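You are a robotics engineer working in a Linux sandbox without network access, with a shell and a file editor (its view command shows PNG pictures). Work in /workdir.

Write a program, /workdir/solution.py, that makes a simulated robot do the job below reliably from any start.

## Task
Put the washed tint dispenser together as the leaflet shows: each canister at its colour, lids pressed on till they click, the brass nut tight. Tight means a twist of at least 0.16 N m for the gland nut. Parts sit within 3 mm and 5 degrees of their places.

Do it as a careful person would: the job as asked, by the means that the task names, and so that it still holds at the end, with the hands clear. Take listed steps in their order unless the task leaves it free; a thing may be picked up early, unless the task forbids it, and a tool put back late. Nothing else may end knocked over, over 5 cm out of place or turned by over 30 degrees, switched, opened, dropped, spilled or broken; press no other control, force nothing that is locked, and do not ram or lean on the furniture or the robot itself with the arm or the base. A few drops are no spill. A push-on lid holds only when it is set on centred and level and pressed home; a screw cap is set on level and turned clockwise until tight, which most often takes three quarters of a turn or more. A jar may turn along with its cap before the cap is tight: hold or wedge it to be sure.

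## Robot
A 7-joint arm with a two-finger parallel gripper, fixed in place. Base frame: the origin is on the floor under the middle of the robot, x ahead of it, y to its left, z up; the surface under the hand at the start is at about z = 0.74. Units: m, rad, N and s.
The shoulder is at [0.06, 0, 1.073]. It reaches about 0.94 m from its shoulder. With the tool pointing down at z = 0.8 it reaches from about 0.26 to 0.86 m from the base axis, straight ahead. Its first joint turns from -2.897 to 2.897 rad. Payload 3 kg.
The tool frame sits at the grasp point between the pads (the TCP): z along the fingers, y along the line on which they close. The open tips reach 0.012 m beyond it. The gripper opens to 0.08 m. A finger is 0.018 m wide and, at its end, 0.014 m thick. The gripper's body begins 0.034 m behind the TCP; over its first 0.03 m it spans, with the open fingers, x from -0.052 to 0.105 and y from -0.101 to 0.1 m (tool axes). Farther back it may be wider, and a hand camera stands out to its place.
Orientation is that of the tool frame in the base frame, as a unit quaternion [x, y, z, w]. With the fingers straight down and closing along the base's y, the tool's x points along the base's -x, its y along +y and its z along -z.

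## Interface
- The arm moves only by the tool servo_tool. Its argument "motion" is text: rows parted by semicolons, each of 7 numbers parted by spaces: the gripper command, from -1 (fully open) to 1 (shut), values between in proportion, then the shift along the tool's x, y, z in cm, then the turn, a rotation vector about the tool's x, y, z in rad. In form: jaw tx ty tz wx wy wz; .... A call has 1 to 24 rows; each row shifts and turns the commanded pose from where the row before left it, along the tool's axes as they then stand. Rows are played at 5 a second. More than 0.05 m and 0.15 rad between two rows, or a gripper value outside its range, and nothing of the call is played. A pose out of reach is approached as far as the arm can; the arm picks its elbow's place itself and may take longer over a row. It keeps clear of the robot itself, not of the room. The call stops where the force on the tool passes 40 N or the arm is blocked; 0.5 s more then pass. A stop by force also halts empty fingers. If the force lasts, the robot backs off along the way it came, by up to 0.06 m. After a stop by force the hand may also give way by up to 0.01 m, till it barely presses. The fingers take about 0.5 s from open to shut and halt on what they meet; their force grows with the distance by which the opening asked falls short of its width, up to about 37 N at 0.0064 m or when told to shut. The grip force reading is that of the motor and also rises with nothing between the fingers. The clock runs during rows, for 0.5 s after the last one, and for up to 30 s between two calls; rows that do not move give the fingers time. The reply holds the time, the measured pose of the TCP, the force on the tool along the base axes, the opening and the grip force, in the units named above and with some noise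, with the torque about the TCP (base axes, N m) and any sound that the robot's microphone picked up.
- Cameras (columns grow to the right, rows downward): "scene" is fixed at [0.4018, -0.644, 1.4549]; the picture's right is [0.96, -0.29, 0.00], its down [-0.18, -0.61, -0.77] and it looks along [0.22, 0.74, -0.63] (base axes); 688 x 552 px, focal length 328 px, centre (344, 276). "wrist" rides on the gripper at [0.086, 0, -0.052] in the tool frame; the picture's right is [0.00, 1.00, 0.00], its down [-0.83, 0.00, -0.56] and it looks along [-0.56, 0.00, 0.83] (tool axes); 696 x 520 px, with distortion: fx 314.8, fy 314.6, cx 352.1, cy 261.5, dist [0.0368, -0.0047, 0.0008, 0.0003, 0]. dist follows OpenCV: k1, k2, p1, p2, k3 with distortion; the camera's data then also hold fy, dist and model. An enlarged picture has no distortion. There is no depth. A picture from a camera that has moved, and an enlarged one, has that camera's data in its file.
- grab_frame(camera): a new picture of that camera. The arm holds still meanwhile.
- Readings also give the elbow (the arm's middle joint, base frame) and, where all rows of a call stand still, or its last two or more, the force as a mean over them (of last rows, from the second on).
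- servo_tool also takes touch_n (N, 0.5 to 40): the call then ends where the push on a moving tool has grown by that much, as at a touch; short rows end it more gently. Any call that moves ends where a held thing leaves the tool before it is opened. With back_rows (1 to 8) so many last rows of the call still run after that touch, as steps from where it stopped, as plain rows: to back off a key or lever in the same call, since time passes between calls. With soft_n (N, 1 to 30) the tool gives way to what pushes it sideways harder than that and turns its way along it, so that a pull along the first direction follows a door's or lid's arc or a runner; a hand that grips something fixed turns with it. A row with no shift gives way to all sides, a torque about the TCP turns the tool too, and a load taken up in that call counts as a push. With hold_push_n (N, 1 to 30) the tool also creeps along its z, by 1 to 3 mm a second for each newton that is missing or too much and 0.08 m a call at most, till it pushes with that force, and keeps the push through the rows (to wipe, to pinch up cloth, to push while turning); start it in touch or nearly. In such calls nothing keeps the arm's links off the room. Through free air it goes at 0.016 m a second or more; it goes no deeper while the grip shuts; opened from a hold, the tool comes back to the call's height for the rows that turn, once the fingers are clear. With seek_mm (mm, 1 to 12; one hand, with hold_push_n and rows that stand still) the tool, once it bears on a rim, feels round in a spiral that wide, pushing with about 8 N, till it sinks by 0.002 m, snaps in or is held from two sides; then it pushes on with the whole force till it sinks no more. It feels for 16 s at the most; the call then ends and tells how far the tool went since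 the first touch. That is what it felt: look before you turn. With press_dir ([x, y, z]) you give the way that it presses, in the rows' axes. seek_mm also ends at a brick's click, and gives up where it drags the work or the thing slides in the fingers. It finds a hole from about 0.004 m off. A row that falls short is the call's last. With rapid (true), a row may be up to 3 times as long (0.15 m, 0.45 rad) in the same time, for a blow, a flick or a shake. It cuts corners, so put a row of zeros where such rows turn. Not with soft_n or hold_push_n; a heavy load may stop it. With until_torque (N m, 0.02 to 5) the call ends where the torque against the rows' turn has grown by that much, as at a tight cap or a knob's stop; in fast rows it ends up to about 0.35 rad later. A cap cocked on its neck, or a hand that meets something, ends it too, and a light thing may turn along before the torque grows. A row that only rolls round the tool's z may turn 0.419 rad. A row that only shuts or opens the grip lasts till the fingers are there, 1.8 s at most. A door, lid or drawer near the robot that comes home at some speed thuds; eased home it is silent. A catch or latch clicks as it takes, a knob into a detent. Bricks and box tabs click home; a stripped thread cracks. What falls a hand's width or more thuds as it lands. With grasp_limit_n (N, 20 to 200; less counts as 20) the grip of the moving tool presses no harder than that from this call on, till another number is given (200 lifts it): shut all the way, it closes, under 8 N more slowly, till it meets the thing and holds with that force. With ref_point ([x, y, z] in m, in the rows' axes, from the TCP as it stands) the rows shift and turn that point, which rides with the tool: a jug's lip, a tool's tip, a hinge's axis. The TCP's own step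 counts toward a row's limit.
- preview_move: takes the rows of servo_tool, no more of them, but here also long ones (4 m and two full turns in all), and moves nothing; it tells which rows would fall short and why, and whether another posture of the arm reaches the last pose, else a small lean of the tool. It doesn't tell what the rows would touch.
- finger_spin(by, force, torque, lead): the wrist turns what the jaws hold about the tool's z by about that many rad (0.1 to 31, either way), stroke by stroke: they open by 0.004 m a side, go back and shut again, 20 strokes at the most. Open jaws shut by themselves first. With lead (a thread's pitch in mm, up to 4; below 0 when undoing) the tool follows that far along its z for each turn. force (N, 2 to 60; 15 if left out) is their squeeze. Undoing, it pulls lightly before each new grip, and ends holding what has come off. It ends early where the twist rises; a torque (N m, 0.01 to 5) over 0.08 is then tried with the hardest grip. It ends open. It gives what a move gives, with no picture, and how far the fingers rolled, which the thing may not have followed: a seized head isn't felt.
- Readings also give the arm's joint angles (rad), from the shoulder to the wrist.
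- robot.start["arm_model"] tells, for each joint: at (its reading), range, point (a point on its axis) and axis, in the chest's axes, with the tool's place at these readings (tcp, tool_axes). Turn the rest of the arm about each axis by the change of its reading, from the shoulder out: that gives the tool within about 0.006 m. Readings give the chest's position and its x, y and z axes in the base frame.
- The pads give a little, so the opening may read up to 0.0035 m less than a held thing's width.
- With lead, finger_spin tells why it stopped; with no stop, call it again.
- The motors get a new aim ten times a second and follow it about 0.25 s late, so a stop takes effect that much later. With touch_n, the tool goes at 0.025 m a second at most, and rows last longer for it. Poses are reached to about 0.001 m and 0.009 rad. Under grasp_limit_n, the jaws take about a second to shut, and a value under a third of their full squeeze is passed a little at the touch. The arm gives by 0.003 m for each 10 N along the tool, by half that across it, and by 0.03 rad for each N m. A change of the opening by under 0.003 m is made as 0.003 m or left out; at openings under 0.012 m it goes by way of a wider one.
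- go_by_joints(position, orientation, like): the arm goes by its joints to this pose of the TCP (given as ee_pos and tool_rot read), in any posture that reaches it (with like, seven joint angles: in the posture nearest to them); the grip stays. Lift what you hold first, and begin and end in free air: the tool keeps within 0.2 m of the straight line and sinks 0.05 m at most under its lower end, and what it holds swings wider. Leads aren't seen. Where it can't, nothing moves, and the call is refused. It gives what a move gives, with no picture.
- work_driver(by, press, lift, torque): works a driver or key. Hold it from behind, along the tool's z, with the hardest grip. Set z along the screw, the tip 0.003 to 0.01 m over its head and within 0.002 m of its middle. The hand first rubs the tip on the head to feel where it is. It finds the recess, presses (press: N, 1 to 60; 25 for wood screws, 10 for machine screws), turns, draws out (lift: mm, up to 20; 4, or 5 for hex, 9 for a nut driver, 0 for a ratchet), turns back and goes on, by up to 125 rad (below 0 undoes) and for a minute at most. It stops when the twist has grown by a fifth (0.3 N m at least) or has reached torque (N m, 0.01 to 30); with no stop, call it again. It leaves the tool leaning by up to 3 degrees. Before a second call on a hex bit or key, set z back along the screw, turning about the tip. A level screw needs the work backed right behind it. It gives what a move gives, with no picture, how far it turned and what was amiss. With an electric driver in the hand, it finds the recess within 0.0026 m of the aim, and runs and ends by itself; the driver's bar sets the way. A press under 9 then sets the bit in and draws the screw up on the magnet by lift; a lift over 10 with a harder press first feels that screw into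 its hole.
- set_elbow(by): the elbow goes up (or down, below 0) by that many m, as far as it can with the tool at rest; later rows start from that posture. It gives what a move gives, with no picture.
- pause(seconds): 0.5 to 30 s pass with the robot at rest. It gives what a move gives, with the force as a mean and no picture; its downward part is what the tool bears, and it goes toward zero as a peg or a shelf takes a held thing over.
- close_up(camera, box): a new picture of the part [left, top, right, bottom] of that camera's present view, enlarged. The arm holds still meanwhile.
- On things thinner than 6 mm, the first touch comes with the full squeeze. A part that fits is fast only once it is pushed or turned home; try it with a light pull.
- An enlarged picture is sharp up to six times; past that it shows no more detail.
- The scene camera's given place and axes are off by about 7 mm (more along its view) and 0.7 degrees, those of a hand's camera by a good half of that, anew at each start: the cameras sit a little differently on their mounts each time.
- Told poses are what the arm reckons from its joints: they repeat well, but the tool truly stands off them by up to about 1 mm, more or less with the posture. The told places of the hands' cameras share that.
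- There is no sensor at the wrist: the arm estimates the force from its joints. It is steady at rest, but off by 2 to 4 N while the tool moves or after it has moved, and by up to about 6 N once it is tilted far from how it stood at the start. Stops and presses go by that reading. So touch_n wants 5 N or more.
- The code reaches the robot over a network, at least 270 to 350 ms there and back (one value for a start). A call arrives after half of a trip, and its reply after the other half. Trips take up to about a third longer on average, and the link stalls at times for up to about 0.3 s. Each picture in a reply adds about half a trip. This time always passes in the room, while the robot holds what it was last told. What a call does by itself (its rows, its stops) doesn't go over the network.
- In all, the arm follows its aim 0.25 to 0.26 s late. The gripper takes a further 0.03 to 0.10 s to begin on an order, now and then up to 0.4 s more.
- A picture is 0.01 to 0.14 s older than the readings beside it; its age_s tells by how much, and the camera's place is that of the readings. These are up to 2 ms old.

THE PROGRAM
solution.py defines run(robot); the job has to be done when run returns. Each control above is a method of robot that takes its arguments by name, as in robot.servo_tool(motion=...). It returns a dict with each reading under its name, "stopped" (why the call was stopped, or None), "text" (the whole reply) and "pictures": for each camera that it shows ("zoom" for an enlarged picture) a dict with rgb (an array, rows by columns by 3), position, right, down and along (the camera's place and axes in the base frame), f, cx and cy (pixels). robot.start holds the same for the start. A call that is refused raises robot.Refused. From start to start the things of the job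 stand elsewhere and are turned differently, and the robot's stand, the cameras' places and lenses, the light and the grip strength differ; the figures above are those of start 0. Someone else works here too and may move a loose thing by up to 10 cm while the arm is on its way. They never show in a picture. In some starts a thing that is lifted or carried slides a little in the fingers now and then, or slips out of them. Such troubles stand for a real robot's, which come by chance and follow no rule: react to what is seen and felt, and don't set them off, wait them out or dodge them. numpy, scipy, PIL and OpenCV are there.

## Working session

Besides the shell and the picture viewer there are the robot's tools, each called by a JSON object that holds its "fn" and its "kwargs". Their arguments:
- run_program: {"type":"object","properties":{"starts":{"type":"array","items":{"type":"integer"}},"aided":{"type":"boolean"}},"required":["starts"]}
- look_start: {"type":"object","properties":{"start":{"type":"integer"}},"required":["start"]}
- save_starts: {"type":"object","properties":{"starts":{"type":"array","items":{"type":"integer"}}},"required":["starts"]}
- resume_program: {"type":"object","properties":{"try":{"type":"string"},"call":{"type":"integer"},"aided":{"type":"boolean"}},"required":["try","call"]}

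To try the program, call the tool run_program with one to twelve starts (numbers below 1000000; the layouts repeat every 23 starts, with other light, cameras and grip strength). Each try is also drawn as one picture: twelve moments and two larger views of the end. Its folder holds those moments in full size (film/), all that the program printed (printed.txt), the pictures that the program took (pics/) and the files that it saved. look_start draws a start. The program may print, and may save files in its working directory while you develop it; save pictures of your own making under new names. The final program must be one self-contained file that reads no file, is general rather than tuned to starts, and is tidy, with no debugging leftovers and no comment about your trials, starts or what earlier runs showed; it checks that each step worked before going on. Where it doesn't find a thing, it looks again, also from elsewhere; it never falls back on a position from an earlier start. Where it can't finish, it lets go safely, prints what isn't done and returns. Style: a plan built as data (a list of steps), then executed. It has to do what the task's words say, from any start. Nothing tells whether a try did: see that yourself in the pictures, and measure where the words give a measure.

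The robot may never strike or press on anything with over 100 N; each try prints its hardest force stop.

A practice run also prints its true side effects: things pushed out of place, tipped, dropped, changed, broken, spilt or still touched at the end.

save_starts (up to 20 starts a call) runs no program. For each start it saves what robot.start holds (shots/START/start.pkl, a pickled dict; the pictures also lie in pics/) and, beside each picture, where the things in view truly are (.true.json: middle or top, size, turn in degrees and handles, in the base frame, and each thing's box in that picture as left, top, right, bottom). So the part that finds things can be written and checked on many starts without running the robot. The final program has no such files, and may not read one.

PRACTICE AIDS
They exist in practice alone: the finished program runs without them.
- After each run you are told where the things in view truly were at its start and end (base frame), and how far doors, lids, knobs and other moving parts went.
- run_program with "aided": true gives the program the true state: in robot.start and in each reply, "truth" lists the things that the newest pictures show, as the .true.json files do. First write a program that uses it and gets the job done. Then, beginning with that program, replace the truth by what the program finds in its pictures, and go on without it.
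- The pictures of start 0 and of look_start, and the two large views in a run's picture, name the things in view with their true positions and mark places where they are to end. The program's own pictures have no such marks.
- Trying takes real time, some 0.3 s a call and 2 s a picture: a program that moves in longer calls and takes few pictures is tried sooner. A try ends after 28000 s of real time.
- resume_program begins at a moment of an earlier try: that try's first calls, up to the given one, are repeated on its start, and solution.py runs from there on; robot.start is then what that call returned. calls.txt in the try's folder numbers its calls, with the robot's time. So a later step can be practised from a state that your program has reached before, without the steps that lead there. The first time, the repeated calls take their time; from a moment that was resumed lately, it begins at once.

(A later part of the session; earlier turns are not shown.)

```bash
cd /workdir; cat src/c_stereo.py src/d_parts.py
```

```text
# ---------------------------------------------------------------- whatever else stands on the table

LAYER_STEP = np.float32(2 ** -11)    # layers are kept as short integers, to save memory


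def fine_detail(view, columns):
    """The view's fine contrast, evened out and free of distortion, with a fourth layer that is 0 on fingers and known columns."""
    unknown = np.ones(view.size[::-1], np.float32)
    for middle, radius, top in columns:
        rims = [at_height(middle, z) + (radius + 0.004) * heading(angle) for z in (TABLE, top + 0.004) for angle in np.arange(0, 6, 0.5)]
        cv2.fillConvexPoly(unknown, cv2.convexHull(np.int32(view.project(np.array(rims)))), 0)
    detail = view.image - cv2.GaussianBlur(view.image, (0, 0), 4)
    detail /= np.sqrt(cv2.GaussianBlur((detail ** 2).sum(2), (0, 0), 4) + 0.12 ** 2)[..., None]
    lens = np.array([[view.focal[0], 0, view.centre[0]], [0, view.focal[1], view.centre[1]], [0, 0, 1]])
    far = view.eye + np.dstack([*np.meshgrid(*map(np.arange, view.size)), np.ones(view.size[::-1])]) @ np.linalg.inv(lens).T @ view.axes.T
    pixels = np.float32([view.project(row) for row in far])
    valid = view.inside(pixels) & ~np.array([behind_fingers(view, row) for row in far]) & (far[..., 2] < view.eye[2] - 0.35)
    layers = cv2.remap(np.dstack([detail * unknown[..., None], unknown]), pixels, None, cv2.INTER_LINEAR)
    return np.int16(np.rint(layers * valid[..., None] / LAYER_STEP)), lens @ view.axes.T


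def relief(views, columns, corner, cells, cell):
    """Height maps by plane sweeping: where the views' fine contrast agrees best along most of their rays, and along some."""
    details = [fine_detail(view, columns) for view in views]
    bests, likely = [np.zeros(view.size[::-1] // 2, np.float32) for view in views], []
    for z in np.arange(TABLE, 0.96, 0.003):
        planes = [to_pixel @ np.c_[[0, cell, 0], [cell, 0, 0], at_height(corner, z) - view.eye]
                  for view, (_, to_pixel) in zip(views, details)]
        total, power = 0, 0
        for (layers, _), plane in zip(details, planes):
            flat = LAYER_STEP * cv2.warpPerspective(layers, plane, (cells, cells), flags=cv2.INTER_LINEAR | cv2.WARP_INVERSE_MAP)
            total, power = total + flat, power + flat * flat
        count, power = total[..., 3], power[..., :3].sum(2)
        shared = cv2.blur((total[..., :3] ** 2).sum(2) - power, (5, 5))
        agreement = shared / cv2.blur((np.maximum(count, 9) - 1) * (power + 0.5), (5, 5))
        likely.append((z, *np.int16(np.nonzero(agreement > 0.3)), agreement[agreement > 0.3]))
        favoured = agreement * (1.7 if z == TABLE else 1)
        for best, plane in zip(bests, planes):
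            np.maximum(best, cv2.warpPerspective(favoured, np.diag([0.5, 0.5, 1]) @ plane, best.shape[::-1]), out=best)
    maps = np.zeros((2, cells, cells), np.float32)
    for z, i, j, score in likely:
        points, wins, sights = np.c_[corner[0] + cell * i, corner[1] + cell * j, np.full(len(i), z)], 0, 0
        for view, (layers, to_pixel), best in zip(views, details, bests):
            rays = (points - view.eye) @ to_pixel.T
            column, row = (rays[:, :2] / np.maximum(rays[:, 2:], 1e-3)).clip(0, view.size - 1).astype(int).T
            valid = LAYER_STEP * layers[row, column, 3]
            wins, sights = wins + valid * (score > 0.9 * best[row // 2, column // 2]), sights + valid
        for heights, chosen in zip(maps, (wins >= np.maximum(5, 0.7 * sights), (wins > 1.5) & (score > 0.42))):
            heights[i[chosen], j[chosen]] = z
    return maps


def patch_sizes(mask):
    """For each cell, the area of the patch that it belongs to."""
    _, patch, sizes, _ = cv2.connectedComponentsWithStats(np.uint8(mask))
    return sizes[patch, cv2.CC_STAT_AREA]


# ---------------------------------------------------------------- the parts

@dataclass(frozen=True)
class Fall:
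    """How a part lies when it has fallen over, and where it is taken then."""
    leans: tuple      # angles of its axis from the upright: flat on the table, then propped on something
    grips: tuple      # heights of the grasp point for standing it up
    carries: tuple    # such heights, each with a skew of the hand against the axis, for carrying it as it lies
    slacks: tuple = (0.0,)    # by how much it may be set down short of a full quarter turn, to settle by itself


@dataclass(frozen=True)
class Kind:
    name: str
    shape: Shape
    grips: tuple    # heights of the grasp point over the foot, the best first
    width: float    # width at the grasp point
    mark: tuple     # a level face that shows from above: height over the table, radii, radius of its plain colour
    tint: tuple     # that face's red and blue against the deck's grey, and how far off they may be
    proof: float    # share of its outline that a picture has to show
    guide: Shape    # what it goes into or onto, standing on the deck
    mouth: float    # height of its foot over the deck where it begins to go in or on
    rim: float      # that height where it meets the rim of its guide
    rest: float     # that height when it is in place
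    fall: Fall
    leeway: float = 0.003    # how far over its place it may be seen in the end
    stand: Shape = None
    sign: Shape = None    # what has to show by itself, since the rest would look the same without it
    sign_proof: float = 0.3
    upturned: bool = False

    @property
    def height(self):
        return max(z for *_, z in self.shape.drums + self.shape.circles)

    @property
    def drums(self):
        """Drums that hold it all."""
        return [*self.shape.drums, (0.005, 0.0, self.height), *([BLADES] if self.shape is PADDLE else [])]

    def span(self, skew):
        """Its width between fingers that stand askew to its axis, or at its two ends."""
        return min((self.width + 0.018 * abs(np.sin(skew))) / abs(np.cos(skew)), max(self.height, self.width))


CANISTER = Shape(((0.025, 0.0, 0.075),), ((0.022, 0.075),))
PADDLE = Shape(((0.021, 0.0, 0.003), (0.004, 0.046, 0.060), (0.0061, 0.060, 0.104)), ((0.0038, 0.108),))
BLADES = (0.019, 0.003, 0.046)
LID = Shape(((0.0285, 0.0, 0.013),), ((0.0077, 0.013), (0.0256, 0.0)))
PLUNGER = Shape(((0.009, 0.0, 0.014), (0.006, 0.014, 0.108)), ((0.004, 0.112),))
HOLDER = Shape(((0.024, 0.0, 0.030),), ((0.0106, 0.030),))
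NUT = Shape(((0.0178, 0.0, 0.014),), ((0.007, 0.014), (0.0146, 0.0)))
CANISTER_TINTS = {'red': (0.9, -0.17, 0.45), 'yellow': (0.17, -1.0, 0.55), 'blue': (-0.13, 0.5, 0.35)}
FLANK_TINT = 1.55    # how much deeper a colour shows on a wide face than on a narrow rim
SKEWS = (0.0, 0.3, -0.3, 0.55, -0.55)
CANISTER_FALL = Fall((1.57, 1.3, 1.85), (0.062, 0.070), (*product((0.0375, 0.062, 0.013), SKEWS), (0.0375, np.pi / 2)))
DISC_FALL = Fall((1.57,), (0.0165,), ((0.007, 0.0),), slacks=(0.0, 0.05, 0.1, 0.15, 0.2))
ROD_GRIPS = (0.072, 0.086, 0.1)
ROD_CARRIES = tuple(product(ROD_GRIPS, (*SKEWS, 0.9, -0.9)))
KINDS = {kind.name: kind for kind in (
    *(Kind(f'{colour} canister', CANISTER, grips=(0.062, 0.070), width=0.050, mark=(0.075, (0.025, 0.022), 0.0235),
           tint=tint, proof=0.4, guide=RING, mouth=0.014, rim=0.014, rest=0.0, fall=CANISTER_FALL,
           sign=Shape((), CANISTER.circles)) for colour, tint in CANISTER_TINTS.items()),
    Kind('paddle', PADDLE, grips=(0.092, 0.101), width=0.0122, mark=(0.003, (0.021,), 0.015),
         tint=(0.03, -0.04, 0.12), proof=0.5, guide=CANISTER, mouth=0.075, rim=0.075, rest=0.005,
         fall=Fall((1.72, 1.6, 1.45, 1.25), ROD_GRIPS, ROD_CARRIES), sign=Shape(PADDLE.drums[2:], PADDLE.circles)),
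    Kind('lid', LID, grips=(0.016, 0.018), width=0.0565, mark=(0.013, (0.0285, 0.0077), 0.018),
         tint=(0.01, 0.02, 0.14), proof=0.6, guide=CANISTER, mouth=0.113, rim=0.075, rest=0.067, fall=DISC_FALL),
    Kind('plunger', PLUNGER, grips=(0.096, 0.104), width=0.012, mark=(0.030, (0.024, 0.0106), 0.017),
         tint=(0.19, -0.31, 0.16), proof=0.55, guide=BARREL, mouth=0.070, rim=0.070, rest=0.0,
         fall=Fall((1.6, 1.35, 1.1), ROD_GRIPS, ROD_CARRIES), stand=HOLDER, sign=PLUNGER),
    Kind('nut', NUT, grips=(0.0165, 0.018), width=0.035, mark=(0.014, (0.0178, 0.007), 0.0125),
         tint=(0.27, -1.15, 0.5), proof=0.55, guide=BARREL, mouth=0.112, rim=0.070, rest=0.066, fall=DISC_FALL, leeway=0.0013))}
BARE_PLUNGER = replace(KINDS['plunger'], mark=(0.014, (0.009,), 0.0075), tint=(0.0, 0.0, 0.3), stand=None)
UPTURNED = [replace(KINDS[name], mark=mark, proof=0.55, sign=Shape((), KINDS[name].shape.circles), sign_proof=0.45, upturned=True)
            for name, mark in (('lid', (0.013, (0.0285, 0.0256), 0.018)), ('nut', (0.014, (0.0178, 0.0146), 0.0125)))]
UPTURNED += [replace(kind, mark=(0.075, (0.025,), 0.016), tint=tuple(FLANK_TINT * np.array(kind.tint)), proof=0.45, upturned=True,
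                     sign=None, fall=replace(kind.fall, carries=((0.013, 0.0), (0.005, 0.0))))
             for kind in KINDS.values() if kind.shape is CANISTER]


def bare(kind):
    """A kind as it looks without its stand, and the right way up."""
    return BARE_PLUNGER if kind.shape is PLUNGER else KINDS[kind.name]


@dataclass(eq=False)
class Part:
    kind: Kind
    foot: np.ndarray
    seat: str = None
    way: float = 0.0     # for a fallen part, the heading from its foot to its top
    lean: float = 0.0    # and the angle of its axis from the upright
    doubt: int = 0

    @classmethod
    def standing(cls, kind, spot):
        if kind.upturned:
            return cls.lying(kind, spot, 0.0, np.pi)
        return cls(kind, at_height(spot, TABLE + (0.005 if kind.stand else 0.0)))

    @classmethod
    def lying(cls, kind, spot, way, lean):
        """With its middle over a spot, and its lowest point on the table."""
        z = max(radius * np.sin(lean) - end * np.cos(lean) for radius, *ends in kind.shape.drums for end in ends)
        return cls(kind, at_height(spot - kind.height / 2 * np.sin(lean) * heading(way), TABLE + z), way=way, lean=lean)

    @property
    def axes(self):
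        return attitude(self.way, np.pi - self.lean)

    @property
    def middle(self):
        return self.foot + self.kind.height / 2 * self.axes[:, 2]

    @property
    def on_side(self):
        return 0 != self.lean != np.pi

    @property
    def stray(self):
        return not self.seat and (self.on_side or self.kind is BARE_PLUNGER)

    def away_from(self, other):
        return apart(self.middle, other.middle) > 0.012

    def update(self, seen):
        self.foot, self.way, self.lean = seen.foot, seen.way, seen.lean

    def reversed(self):
        """Turned end for end."""
        return Part(self.kind, 2 * self.middle - self.foot, way=self.way + np.pi, lean=np.pi - self.lean)

    def gapes(self, view):
        """Whether the end of a canister that faces a view is its mouth, which is far darker within than on its rim."""
        end = min(self.foot, self.reversed().foot, key=lambda point: np.linalg.norm(point - view.eye))
        rim, within = (view.colour(end + circle(radius) @ self.axes.T).sum() for radius in (0.0235, 0.016))
        note('gapes', self.kind.name, self.lean, np.log(rim / within))
        return rim > 1.6 * within

    def back(self):
        """Points along the side of its topmost drum that is uppermost when it lies."""
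        radius, bottom, top = self.kind.shape.drums[-1]
        return [self.foot + self.axes @ at_height(-radius * heading(angle), z)
                for angle in (-0.6, 0, 0.6) for z in np.linspace(bottom + 0.005, top - 0.005, 8)]

    def grasp_point(self, height, tilt, skew):
        """A point of its axis, or of its wall for a grip by the ends, raised as far as keeps tilted fingertips off the table."""
        point = self.foot + height * self.axes[:, 2]
        if abs(np.cos(skew)) < 0.1:
            point -= (self.kind.width / 2 - 0.003) * attitude(self.way + skew, tilt)[:, 2]
        return at_height(point, max(point[2], TABLE + 0.0022 + 0.012 * np.cos(tilt) + 0.009 * abs(np.sin(tilt))))

    def meets(self, points):
        """Whether any of these points is in it or as good as touches it."""
        x, y, z = ((points - self.foot) @ self.axes).T
        return any(((np.hypot(x, y) < radius + 0.002) & (bottom - 0.002 < z) & (z < top + 0.002)).any()
                   for radius, bottom, top in self.kind.drums)

    def pieces(self):
        stand = [(self.kind.stand, at_height(self.foot, TABLE), EYE)] if self.kind.stand and not self.seat else []
        return [(self.kind.shape, self.foot, self.axes), *stand]

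    def columns(self):
        """Upright columns (middle, radius, top) that hold it all."""
        levels = [(self.foot + z * self.axes[:, 2], radius)
                  for radius, bottom, top in self.kind.drums for z in np.linspace(top, bottom, 8 if self.lean else 1)]
        stand = [(foot, radius, foot[2] + top) for shape, foot, _ in self.pieces()[1:] for radius, _, top in shape.drums]
        return [*stand, *((middle, radius, middle[2] + radius * np.sin(self.lean)) for middle, radius in levels)]


@dataclass
class Hold:
    """How a part sits in the fingers."""
    kind: Kind
    offset: np.ndarray    # from the grasp point to the part's foot: ahead, to the left and up when the part is upright
    tilt: float           # the tool's tilt at which the part is upright

    def pose(self, tool, tool_axes):
        axes = tool_axes @ attitude(0, self.tilt).T
        return self.kind.shape, tool + axes @ self.offset, axes

    def refitted(self, view):
        """The hold as a view shows it, also where the part has slid down in the fingers."""
        def hold(numbers):
            return Hold(self.kind, numbers[:3], numbers[3])

        down = -UP @ self.pose(view.tool, view.tool_axes)[2]
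        fits = [fit([view], lambda numbers, _: [hold(numbers).pose(view.tool, view.tool_axes)],
                    [*(self.offset + slide * down), self.tilt], (0.002, 0.001, 0.002, 0.02)) for slide in np.arange(0, 0.016, 0.003)]
        numbers, _ = max(fits, key=lambda entry: entry[1] + 0.12 * (entry is fits[0]))
        note('watch', view.width, hold(numbers), _, [round(float(entry[1]), 2) for entry in fits])
        return hold(numbers)


# ---------------------------------------------------------------- room for the hand

MAP_CELL = 0.002
MAP_CELLS = 560
MARGINS = np.arange(9) * MAP_CELL


def box_skin(low, high, spacing=0.005):
    """Points on the faces of a box."""
    axes = [np.linspace(a, b, int(abs(b - a) / spacing) + 2) for a, b in zip(low, high)]
    points = np.stack(np.meshgrid(*axes), -1).reshape(-1, 3)
    return points[((points == low) | (points == high)).any(1)]


@cache
def hand_points(opening):
    """The skin of the hand and its camera in the tool frame."""
    boxes = [((-0.019, -0.098, -0.04), (0.019, 0.098, -0.0345)), ((-0.052, -0.017, -0.08), (-0.029, 0.017, -0.045)),
             ((0.086, -0.016, -0.06), (0.102, 0.016, -0.049)), ((0.07, -0.016, -0.08), (0.11, 0.016, -0.061), 0.008),
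             ((-0.022, -0.104, -0.09), (0.022, 0.104, -0.046), 0.012)]
    for side in (-1, 1):
        boxes += [((-0.009, side * opening / 2, 0.0), (0.009, side * (opening / 2 + 0.015), 0.012)),
                  ((-0.0105, side * opening / 2, -0.016), (0.0105, side * (opening / 2 + 0.020), -0.008)),
                  ((-0.0105, side * opening / 2, -0.026), (0.0105, side * (opening / 2 + 0.026), -0.018))]
    return np.vstack([*(box_skin(*box) for box in boxes), *(circle(0.05) - back * UP for back in np.linspace(0.1, 0.18, 9))])


WRIST_BALL = 0.07 * np.vstack([circle(np.sin(low)) - np.cos(low) * UP for low in np.linspace(0.1, 1.3, 8)])


class Room:
    """A height map that tells how much room the hand has."""

    def __init__(self, heights, corner):
        self.corner = corner
        self.grown = np.dstack([cv2.dilate(heights, cv2.getStructuringElement(cv2.MORPH_ELLIPSE, (2 * k + 1,) * 2))
                                for k in range(len(MARGINS))])

    def cells(self, points):
        return tuple(np.rint((points[:, :2] - self.corner) / MAP_CELL).astype(int).clip(0, MAP_CELLS - 1).T)

    def free_round(self, spots):
        """How far the table is free round each of these spots."""
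        return MAP_CELL * cv2.distanceTransform(np.uint8(self.grown[..., 0] == 0), cv2.DIST_L2, 5)[self.cells(spots)]

    def gap(self, skin, point, yaw, tilt):
        """The least gap between hand and anything else at a pose, up to the widest margin; below 0 if out of the question."""
        if not in_reach(point, yaw, tilt):
            return -1.0
        axes = attitude(yaw, tilt)
        points = np.vstack([point + skin @ axes.T, wrist_of(point, axes[:, 2])[1] + WRIST_BALL])
        if points[:, 2].min() < TABLE + 0.002:
            return -1.0
        i, j = self.cells(points)
        near = points[:, 2] < self.grown[i, j, -1] + MARGINS[-1]
        return np.hypot(MARGINS, (points[near, 2:] - self.grown[i[near], j[near]]).clip(0)).min(initial=MARGINS[-1])
```

```bash
cd /workdir; cat src/e_bench.py
```

```text
# ---------------------------------------------------------------- what is known of the table

SEATS = {**RING_ALONG, 'barrel': BARREL_ALONG}
DECK_ALONG, DECK_HALF_WIDTH = (-0.182, 0.108), 0.04
SPOUT_END = 0.063
WORKPLACE = 0.47      # how far out in front of the dispenser the table is taken to go
BACKMOST = -0.17      # how far behind it the camera may go
STRAY_PROOF = 0.42    # share of the outline that has to show of a part out of its pose
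CLOSE_VIEWS = ((-1.2, 0.0, 0.96), (0.0, 0.35, 0.97), (0.0, -0.35, 0.97), (1.2, 0.0, 0.96))    # turn, tilt, height
SURVEY = ([(along, 0.27, 0.0, -0.2) for along in np.linspace(-0.25, 0.3, 4)]                    # along, out, turn, tilt
          + [(along, 0.09, 0.0, -0.1) for along in np.linspace(0.36, -0.3, 7)]
          + [(along, -0.03, np.pi, -0.45) for along in np.linspace(-0.28, 0.38, 6)])


class Bench:
    """The dispenser, the parts and the other things on the table, as the hand's camera finds them."""

    def __init__(self, arm):
        self.arm, self.mount = arm, np.zeros(7)
        self.parts, self.fixed = [], []
        self.blocked, self.vacant = [], []    # places where a part could not be set down, and where one was expected in vain
        self.views, self.masks, self.remapped = [], [], []    # what the map is made from, and where it was made anew
        self.origin = self.angle = self.grey = self.corner = self.clutter = None

    def spot(self, along, out=0.0, z=DECK):
        """A place by its distance along the row of rings and out in front of it."""
        return at_height(self.origin + along * heading(self.angle) + out * heading(self.angle + np.pi / 2), z)

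    def along_and_out(self, point):
        return (point - self.origin) @ heading(self.angle), (point - self.origin) @ heading(self.angle + np.pi / 2)

    def look(self):
        readings = self.arm.read(self.arm.robot.pause(seconds=0.5))
        return View({**readings, **self.arm.robot.grab_frame(camera='wrist')}, self.mount)

    def look_from(self, point, turn, tilt):
        self.arm.travel(point, azimuth(point) + turn, tilt)
        return self.look()

    def look_at(self, point, turn, tilt, z):
        yaw = azimuth(point) + turn
        self.arm.travel(vantage(point, yaw, tilt, z), yaw, tilt)
        return self.look()

    def rows_of_rings(self):
        """Looks about from one place after another. Where a row of rings shows, takes it for the dispenser and yields the view."""
        for way in (None, 0.0, 0.7, -0.7, 1.3, -1.3):
            view = View(self.arm.robot.start, self.mount) if way is None else self.look_from(0.42 * heading(way) + 1.12 * UP, 0, 0)
            _, centre, _ = spot_dispenser(view, (0.55, 0.1), 0.6)
            view = self.look_at(centre, 0, -0.1, 1.06)
            score, self.origin, self.angle = spot_dispenser(view, centre, 0.45)
            if score > 2.4:
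                yield view

    def survey(self):
        """Finds the dispenser, calibrates the camera on it, and maps the parts and whatever else stands about."""
        for first in self.rows_of_rings():
            views = [first, *(self.look_at(self.spot(-0.04), *pose) for pose in CLOSE_VIEWS)]
            self.arm.travel(at_height(self.arm.aim, TRAVEL), self.arm.yaw, self.arm.tilt)
            views += [self.look_from(self.spot(along, out, 1.07), turn, tilt) for along, out, turn, tilt in SURVEY]
            numbers, share = calibrate(views, self.origin, self.angle)
            if share > 0.4:
                break
        else:
            raise Trouble('the dispenser was not found')
        self.origin, self.angle, self.mount = at_height(numbers, DECK), numbers[2], numbers[3:]
        self.arm.height_error = self.mount[6]
        self.arm.read(self.arm.reply)
        self.arm.aim_here()
        self.digest(views)

    def digest(self, views):
        plain = [self.spot(along, out) for along in (-0.125, -0.115) for out in (-0.025, -0.01, 0.01, 0.025)]
        self.grey = np.median([view.tint(plain) for view in views[:5]], 0)
        self.fixed = [(self.spot(along), 0.030, DECK + RING_HEIGHT) for along in RING_ALONG.values()]
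        self.fixed += [(self.spot(BARREL_ALONG, out), 0.0045, DECK + 0.035) for out in np.linspace(0.015, SPOUT_END, 17)]
        self.fixed += [(self.spot(BARREL_ALONG), 0.0135, DECK + 0.07)]
        sighted = {(part.kind, *part.foot.round(2)): part for view in views for part in self.notice(view)}
        note('SURVEY', len(self.parts), len(sighted), *(f'{p.kind.name}{np.round(self.along_and_out(p.foot), 2)}' for p in self.parts if len(self.parts) != 11))
        self.corner = self.origin[:2] - MAP_CELL * MAP_CELLS / 2
        self.views, self.masks = views, [*self.fixed, *(column for part in sighted.values() for column in part.columns())]
        self.clutter = self.map_clutter(views)

    def map_clutter(self, views):
        """A map of all but the dispenser and the parts. The tips of slender things show only faintly, so less proof does there."""
        heights, faint = relief(views, self.masks, self.corner, MAP_CELLS, MAP_CELL)
        heights[(heights < TABLE + 0.008) | (heights < cv2.dilate(self.height_map(self.fixed), np.ones((7, 7))) + 0.02)] = 0
        heights = cv2.dilate(heights, np.ones((3, 3)))
        heights *= patch_sizes(heights > 0) > 30
        slender = patch_sizes(heights > TABLE + 0.04) < 150
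        return cv2.dilate(np.maximum(heights, cv2.dilate(faint, np.ones((3, 3))) * slender), np.ones((3, 3)))

    def eyes_round(self, spot, tilt):
        """For each turn of the hand from which it may look at a spot, the camera's place."""
        eyes = {}
        for turn in TURNS[4:-4]:
            yaw = azimuth(spot) + turn
            eyes[turn] = drawn_in(vantage(spot, yaw, tilt, TRAVEL), yaw, tilt) + attitude(yaw, tilt) @ CAMERA_PLACE
        return {turn: eye for turn, eye in eyes.items() if self.along_and_out(eye)[1] > BACKMOST}

    def remap(self, part):
        """Mends the map near a part with views from all round it, for a few views can agree on something that is not there."""
        spot, views = at_height(part.middle, TABLE), list(self.views)
        for tilt, order in ((0.0, 1), (-0.3, -1)):
            for turn, eye in list(self.eyes_round(spot, tilt).items())[::order]:
                if all(apart(eye, view.eye) > 0.06 for view in views[len(self.views):]):
                    views.append(self.look_at(spot, turn, tilt, TRAVEL))
        self.masks += [column for other in self.parts for column in other.columns()]
        self.clutter = np.where(self.height_map([(spot, 0.16, TRAVEL)]) > DECK + 0.01, self.map_clutter(views), self.clutter)
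        self.remapped.append(spot)
        note('remapped', len(views))

    def height_map(self, columns):
        """The deck and these columns as heights over the table's plan."""
        def cell(point):
            return tuple(np.int32(np.rint(16 * (point[:2] - self.corner) / MAP_CELL))[::-1])

        heights = np.zeros((MAP_CELLS, MAP_CELLS), np.float32)
        corners = [self.spot(along, side * DECK_HALF_WIDTH) for along, side in zip(np.repeat(DECK_ALONG, 2), (-1, 1, 1, -1))]
        cv2.fillPoly(heights, [np.array([cell(corner) for corner in corners])], DECK, shift=4)
        for middle, radius, top in sorted(columns, key=lambda column: column[2]):
            cv2.circle(heights, cell(middle), int(16 * radius / MAP_CELL), float(top), -1, shift=4)
        return heights

    def room(self, without, seat=None):
        """The room for a hand that handles a part; at a seat, what stands in that seat is left out."""
        columns = [*self.fixed, *(column for part in self.parts if part is not without for column in part.columns())]
        heights = self.height_map([column for column in columns if seat is None or apart(column[0], seat) > 0.008])
        return Room(np.maximum(heights, self.clutter), self.corner)

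    def free_spots(self, room):
        """The places in front of the dispenser that have most room round them."""
        spots = np.array([self.spot(along, out, TABLE) for along in np.arange(-0.15, 0.21, 0.05) for out in np.arange(0.15, 0.41, 0.05)])
        spots = spots[[0.36 < apart(spot, SHOULDER) < 0.68 and all(apart(spot, other) > 0.08 for other in self.blocked) for spot in spots]]
        free = np.minimum(room.free_round(spots), WORKPLACE - self.along_and_out(spots)[1])
        return [spots[index] for index in np.argsort(-free)[:5] if free[index] > 0.06]

    def on_deck(self, point):
        along, out = self.along_and_out(point)
        return DECK_ALONG[0] < along < DECK_ALONG[1] and abs(out) < DECK_HALF_WIDTH

    def way_out(self, part):
        """The level shift that takes a part out from under the spout."""
        _, out = self.along_and_out(part.foot)
        away = part.foot - self.spot(BARREL_ALONG, min(out, SPOUT_END) - 0.002, part.foot[2])
        lack = max(radius for radius, *_ in part.kind.shape.drums) + 0.011 - np.linalg.norm(away)
        return away / np.linalg.norm(away) * max(lack, 0) * (out > 0)

    def screens(self, spot):
        """The known things that may hide one that stands at a spot."""
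        return [piece for part in self.parts if 0.02 < apart(part.middle, spot) < 0.15 for piece in part.pieces()]

    def in_sight(self, view, part):
        """Whether a view ought to show a good deal of a part, and of its sign."""
        return all(len(outline(view, shape, part.foot, part.axes, self.screens(part.middle))[0]) > least
                   for shape, least in ((part.kind.shape, 60), (part.kind.sign or part.kind.shape, 45)))

    def locate(self, views, part):
        """A loose part as views show it near its place, and the share of its outline that was met."""
        def moved(numbers):
            *shift, turn, lean = np.pad(numbers, (0, 5 - len(numbers)))
            return Part(part.kind, part.foot + shift, way=part.way + turn, lean=part.lean + lean)

        spread = (0.004, 0.004, 0.002, 0.05, 0.04) if part.on_side else (0.003, 0.003)
        numbers, share = fit(views, lambda numbers, _: moved(numbers).pieces(), np.zeros(len(spread)), spread,
                             (0.004, 0.004, *REACHES) if part.stray else REACHES, self.screens(part.middle))
        return moved(numbers), share

    def relocate(self, view, part):
        """As locate, but from several guesses for a part that may have rolled or whose two rims are easily mixed up."""
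        reach = 0.005 if part.stray else 0.002 * part.kind.upturned
        nudges = [0, *(reach * heading(angle) for angle in range(6) if reach)]
        nudges += [side * roll * heading(part.way + np.pi / 2) for side in (-1, 1) for roll in (0.014, 0.024, 0.034) if part.on_side]
        fits = (self.locate([view], replace(part, foot=part.foot + nudge)) for nudge in nudges)
        return max(((seen, share - 0.2 * seen.away_from(part)) for seen, share in fits), key=lambda entry: entry[1])

    def orient(self, part):
        """Looks along a lying canister to tell its mouth from its bottom."""
        spot = at_height(part.middle, TABLE)
        eyes = self.eyes_round(spot, 0)
        view = self.look_at(spot, max(eyes, key=lambda turn: abs((eyes[turn] - spot) @ heading(part.way)) - 0.01 * abs(turn)), 0, TRAVEL)
        away, towards = sorted((part, part.reversed()), key=lambda guess: np.linalg.norm(guess.foot - view.eye))
        part.update(towards if self.relocate(view, towards)[0].gapes(view) else away)

    def sign_share(self, views, part):
        sign, others = part.kind.sign or part.kind.shape, [*part.pieces(), *self.screens(part.middle)]
        return fit(views, lambda foot, _: [(sign, foot, part.axes)], part.foot, (1e-5,) * 3, (0.0006,), others)[1]

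    def seen_at(self, part, view):
        """Where a view shows a part on its seat, at whatever height, or None."""
        around = [(Shape(((radius, 0, top - DECK),)), middle, EYE)
                  for middle, radius, top in self.fixed if apart(middle, part.foot) < 0.008]
        others = [*self.screens(part.foot), *around, (part.kind.guide, at_height(part.foot, DECK), EYE)]
        fits = [fit([view], lambda foot, _: [(part.kind.shape, foot, EYE)], part.foot + rise * UP, (0.002, 0.002, 0.003), others=others)
                for rise in (0, -0.003, 0.003, -0.006, 0.006)]
        foot, share = max(fits, key=lambda entry: entry[1] - 10 * abs(entry[0][2] - part.foot[2]))
        note('sits', share, foot - part.foot)
        return foot if share > 0.5 and apart(foot, part.foot) < 0.003 else None

    def sightings(self, part):
        """Where a part shows on its seat from one side after another."""
        return (self.seen_at(part, self.look_at(part.foot, turn, tilt, z)) for turn, tilt, z in CLOSE_VIEWS)

    def standing(self, view, kinds):
        """The places where a view shows the marks of these kinds, as parts."""
        middle, maps = view.eye + 0.2 * view.axes[:, 2], {}
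        for kind in kinds:
            z, radii, plain = kind.mark
            points = grid(middle, 0.24, TABLE + z)
            score = maps[kind.mark] = maps[kind.mark] if kind.mark in maps else roundness(view, points, radii)[0]
            for near in points[(score > 0.3) & (score == cv2.dilate(score, np.ones((15, 15))))]:
                tint = view.tint(near + circle(plain)) - self.grey
                if apart(tint, kind.tint) < kind.tint[2] and not self.on_deck(near):
                    yield Part.standing(kind, near)

    def lying(self, views, kind, spot, lean):
        """The different parts of this kind and lean that the edges near a spot trace best."""
        points, shifts, guesses = grid(spot, 0.15, Part.lying(kind, spot, 0, lean).middle[2]), np.arange(-34, 35, 2), []
        grains = [gaussian_filter(edge_grain(view, points)[0], 0.8) for view in views]
        for way in np.radians(np.arange(0, 360, 5)):
            piece = Part.lying(kind, spot, way, lean).pieces()[0]
            score = sum(likeness(view, *piece, points, grain, shifts) for view, grain in zip(views, grains)) / len(views)
            shift = CELL * np.array([*shifts[list(np.unravel_index(score.argmax(), score.shape))], 0])
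            guesses.append((score.max(), Part.lying(kind, spot + shift, way, lean)))
        best = []
        for score, part in sorted(guesses, key=lambda guess: -guess[0]):
            if score > 0.24 and all(apart(part.middle, other.middle) > 0.02 or np.cos(part.way - other.way) < 0 for other in best):
                best.append(part)
        return best[:6]

    def letdowns(self, part):
        return sum(apart(part.middle, spot) < 0.02 for spot in self.vacant)

    def stray(self, views, kind):
        """The likeliest part of this kind that has fallen over or stands without its stand, or None."""
        def facing(spot):
            clear = (view for view in views if view.inside(view.project(spot)) and not behind_fingers(view, spot[None])[0])
            return sorted(clear, key=lambda view: apart(view.eye, spot))[:5]

        def rated(guesses):
            for guess in guesses:
                near = facing(guess.middle)
                if len(near) > 1 and room.free_round(guess.middle[None])[0] > 0:
                    part, share = self.locate(near, guess)
                    tint = (np.median([view.tint(part.back()) for view in near], 0) - self.grey) / FLANK_TINT
                    note('stray', part.middle, part.way, part.lean, share, self.sign_share(near, part), tint)
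                    if share > STRAY_PROOF and apart(tint, part.kind.tint) < part.kind.tint[2]:
                        yield share - 0.1 * self.letdowns(part), part

        room = self.room(None)
        spots = [at_height(self.origin[:2] + shift, TABLE) for shift in product(np.arange(-7, 8) * 0.09, repeat=2)]
        spots = [spot for spot in spots if all(abs(np.subtract(self.along_and_out(spot), (0, 0.15))) < (0.42, 0.37)) and facing(spot)]
        found = list(rated(part for view in views if kind.stand for part in self.standing(view, [bare(kind)])))
        for lean in kind.fall.leans:
            if not any(share > 0.6 for share, _ in found):
                found += rated(part for spot in spots for part in self.lying(facing(spot), bare(kind), spot, lean))
        return max(found, key=lambda entry: entry[0], default=(0, None))[1]

    def proven(self, view, part, share):
        kind = part.kind
        if part.stray:
            return share > STRAY_PROOF
        return (share > kind.proof and self.sign_share([view], part) > kind.sign_proof
                and (kind.shape is not CANISTER or part.gapes(view) != kind.upturned))

    def notice(self, view):
        """Brings the list of loose parts up to date with a view. Returns the parts that it shows."""
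        due = [part for part in self.parts if not part.seat and apart(part.middle, view.eye) < 0.16 and self.in_sight(view, part)]
        for part in due:
            part.doubt += 1
        guesses = [*self.standing(view, (*KINDS.values(), *UPTURNED)), *(part for part in self.parts if part.stray or part in due)]
        found = [(share, part) for part, share in (self.relocate(view, guess) for guess in guesses) if self.proven(view, part, share)]
        for _, part in sorted(found, key=lambda entry: (entry[1].kind.upturned, entry[0])):
            self.parts = [other for other in self.parts if other.seat or apart(other.middle, part.middle) > 0.03] + [part]
        self.parts = [part for part in self.parts if part.doubt < 2]
        return [part for _, part in found if part in self.parts]

    def search(self, kind):
        """Goes over the table again till a loose part of this kind shows, standing or else fallen."""
        views, doubtful = [], []
        for along, out, turn, tilt in SURVEY:
            views.append(self.look_from(self.spot(along, out, 1.07), turn, tilt))
            found = [part for part in self.notice(views[-1]) if part.kind.name == kind.name]
            doubtful += [part for part in found if self.letdowns(part)]
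            self.parts = [part for part in self.parts if part not in doubtful]
            if any(part in self.parts for part in found):
                return
        part = self.stray(views, kind) or min(doubtful, key=self.letdowns, default=None)
        if not part:
            raise Trouble('it was not found')
        self.parts.append(part)
```

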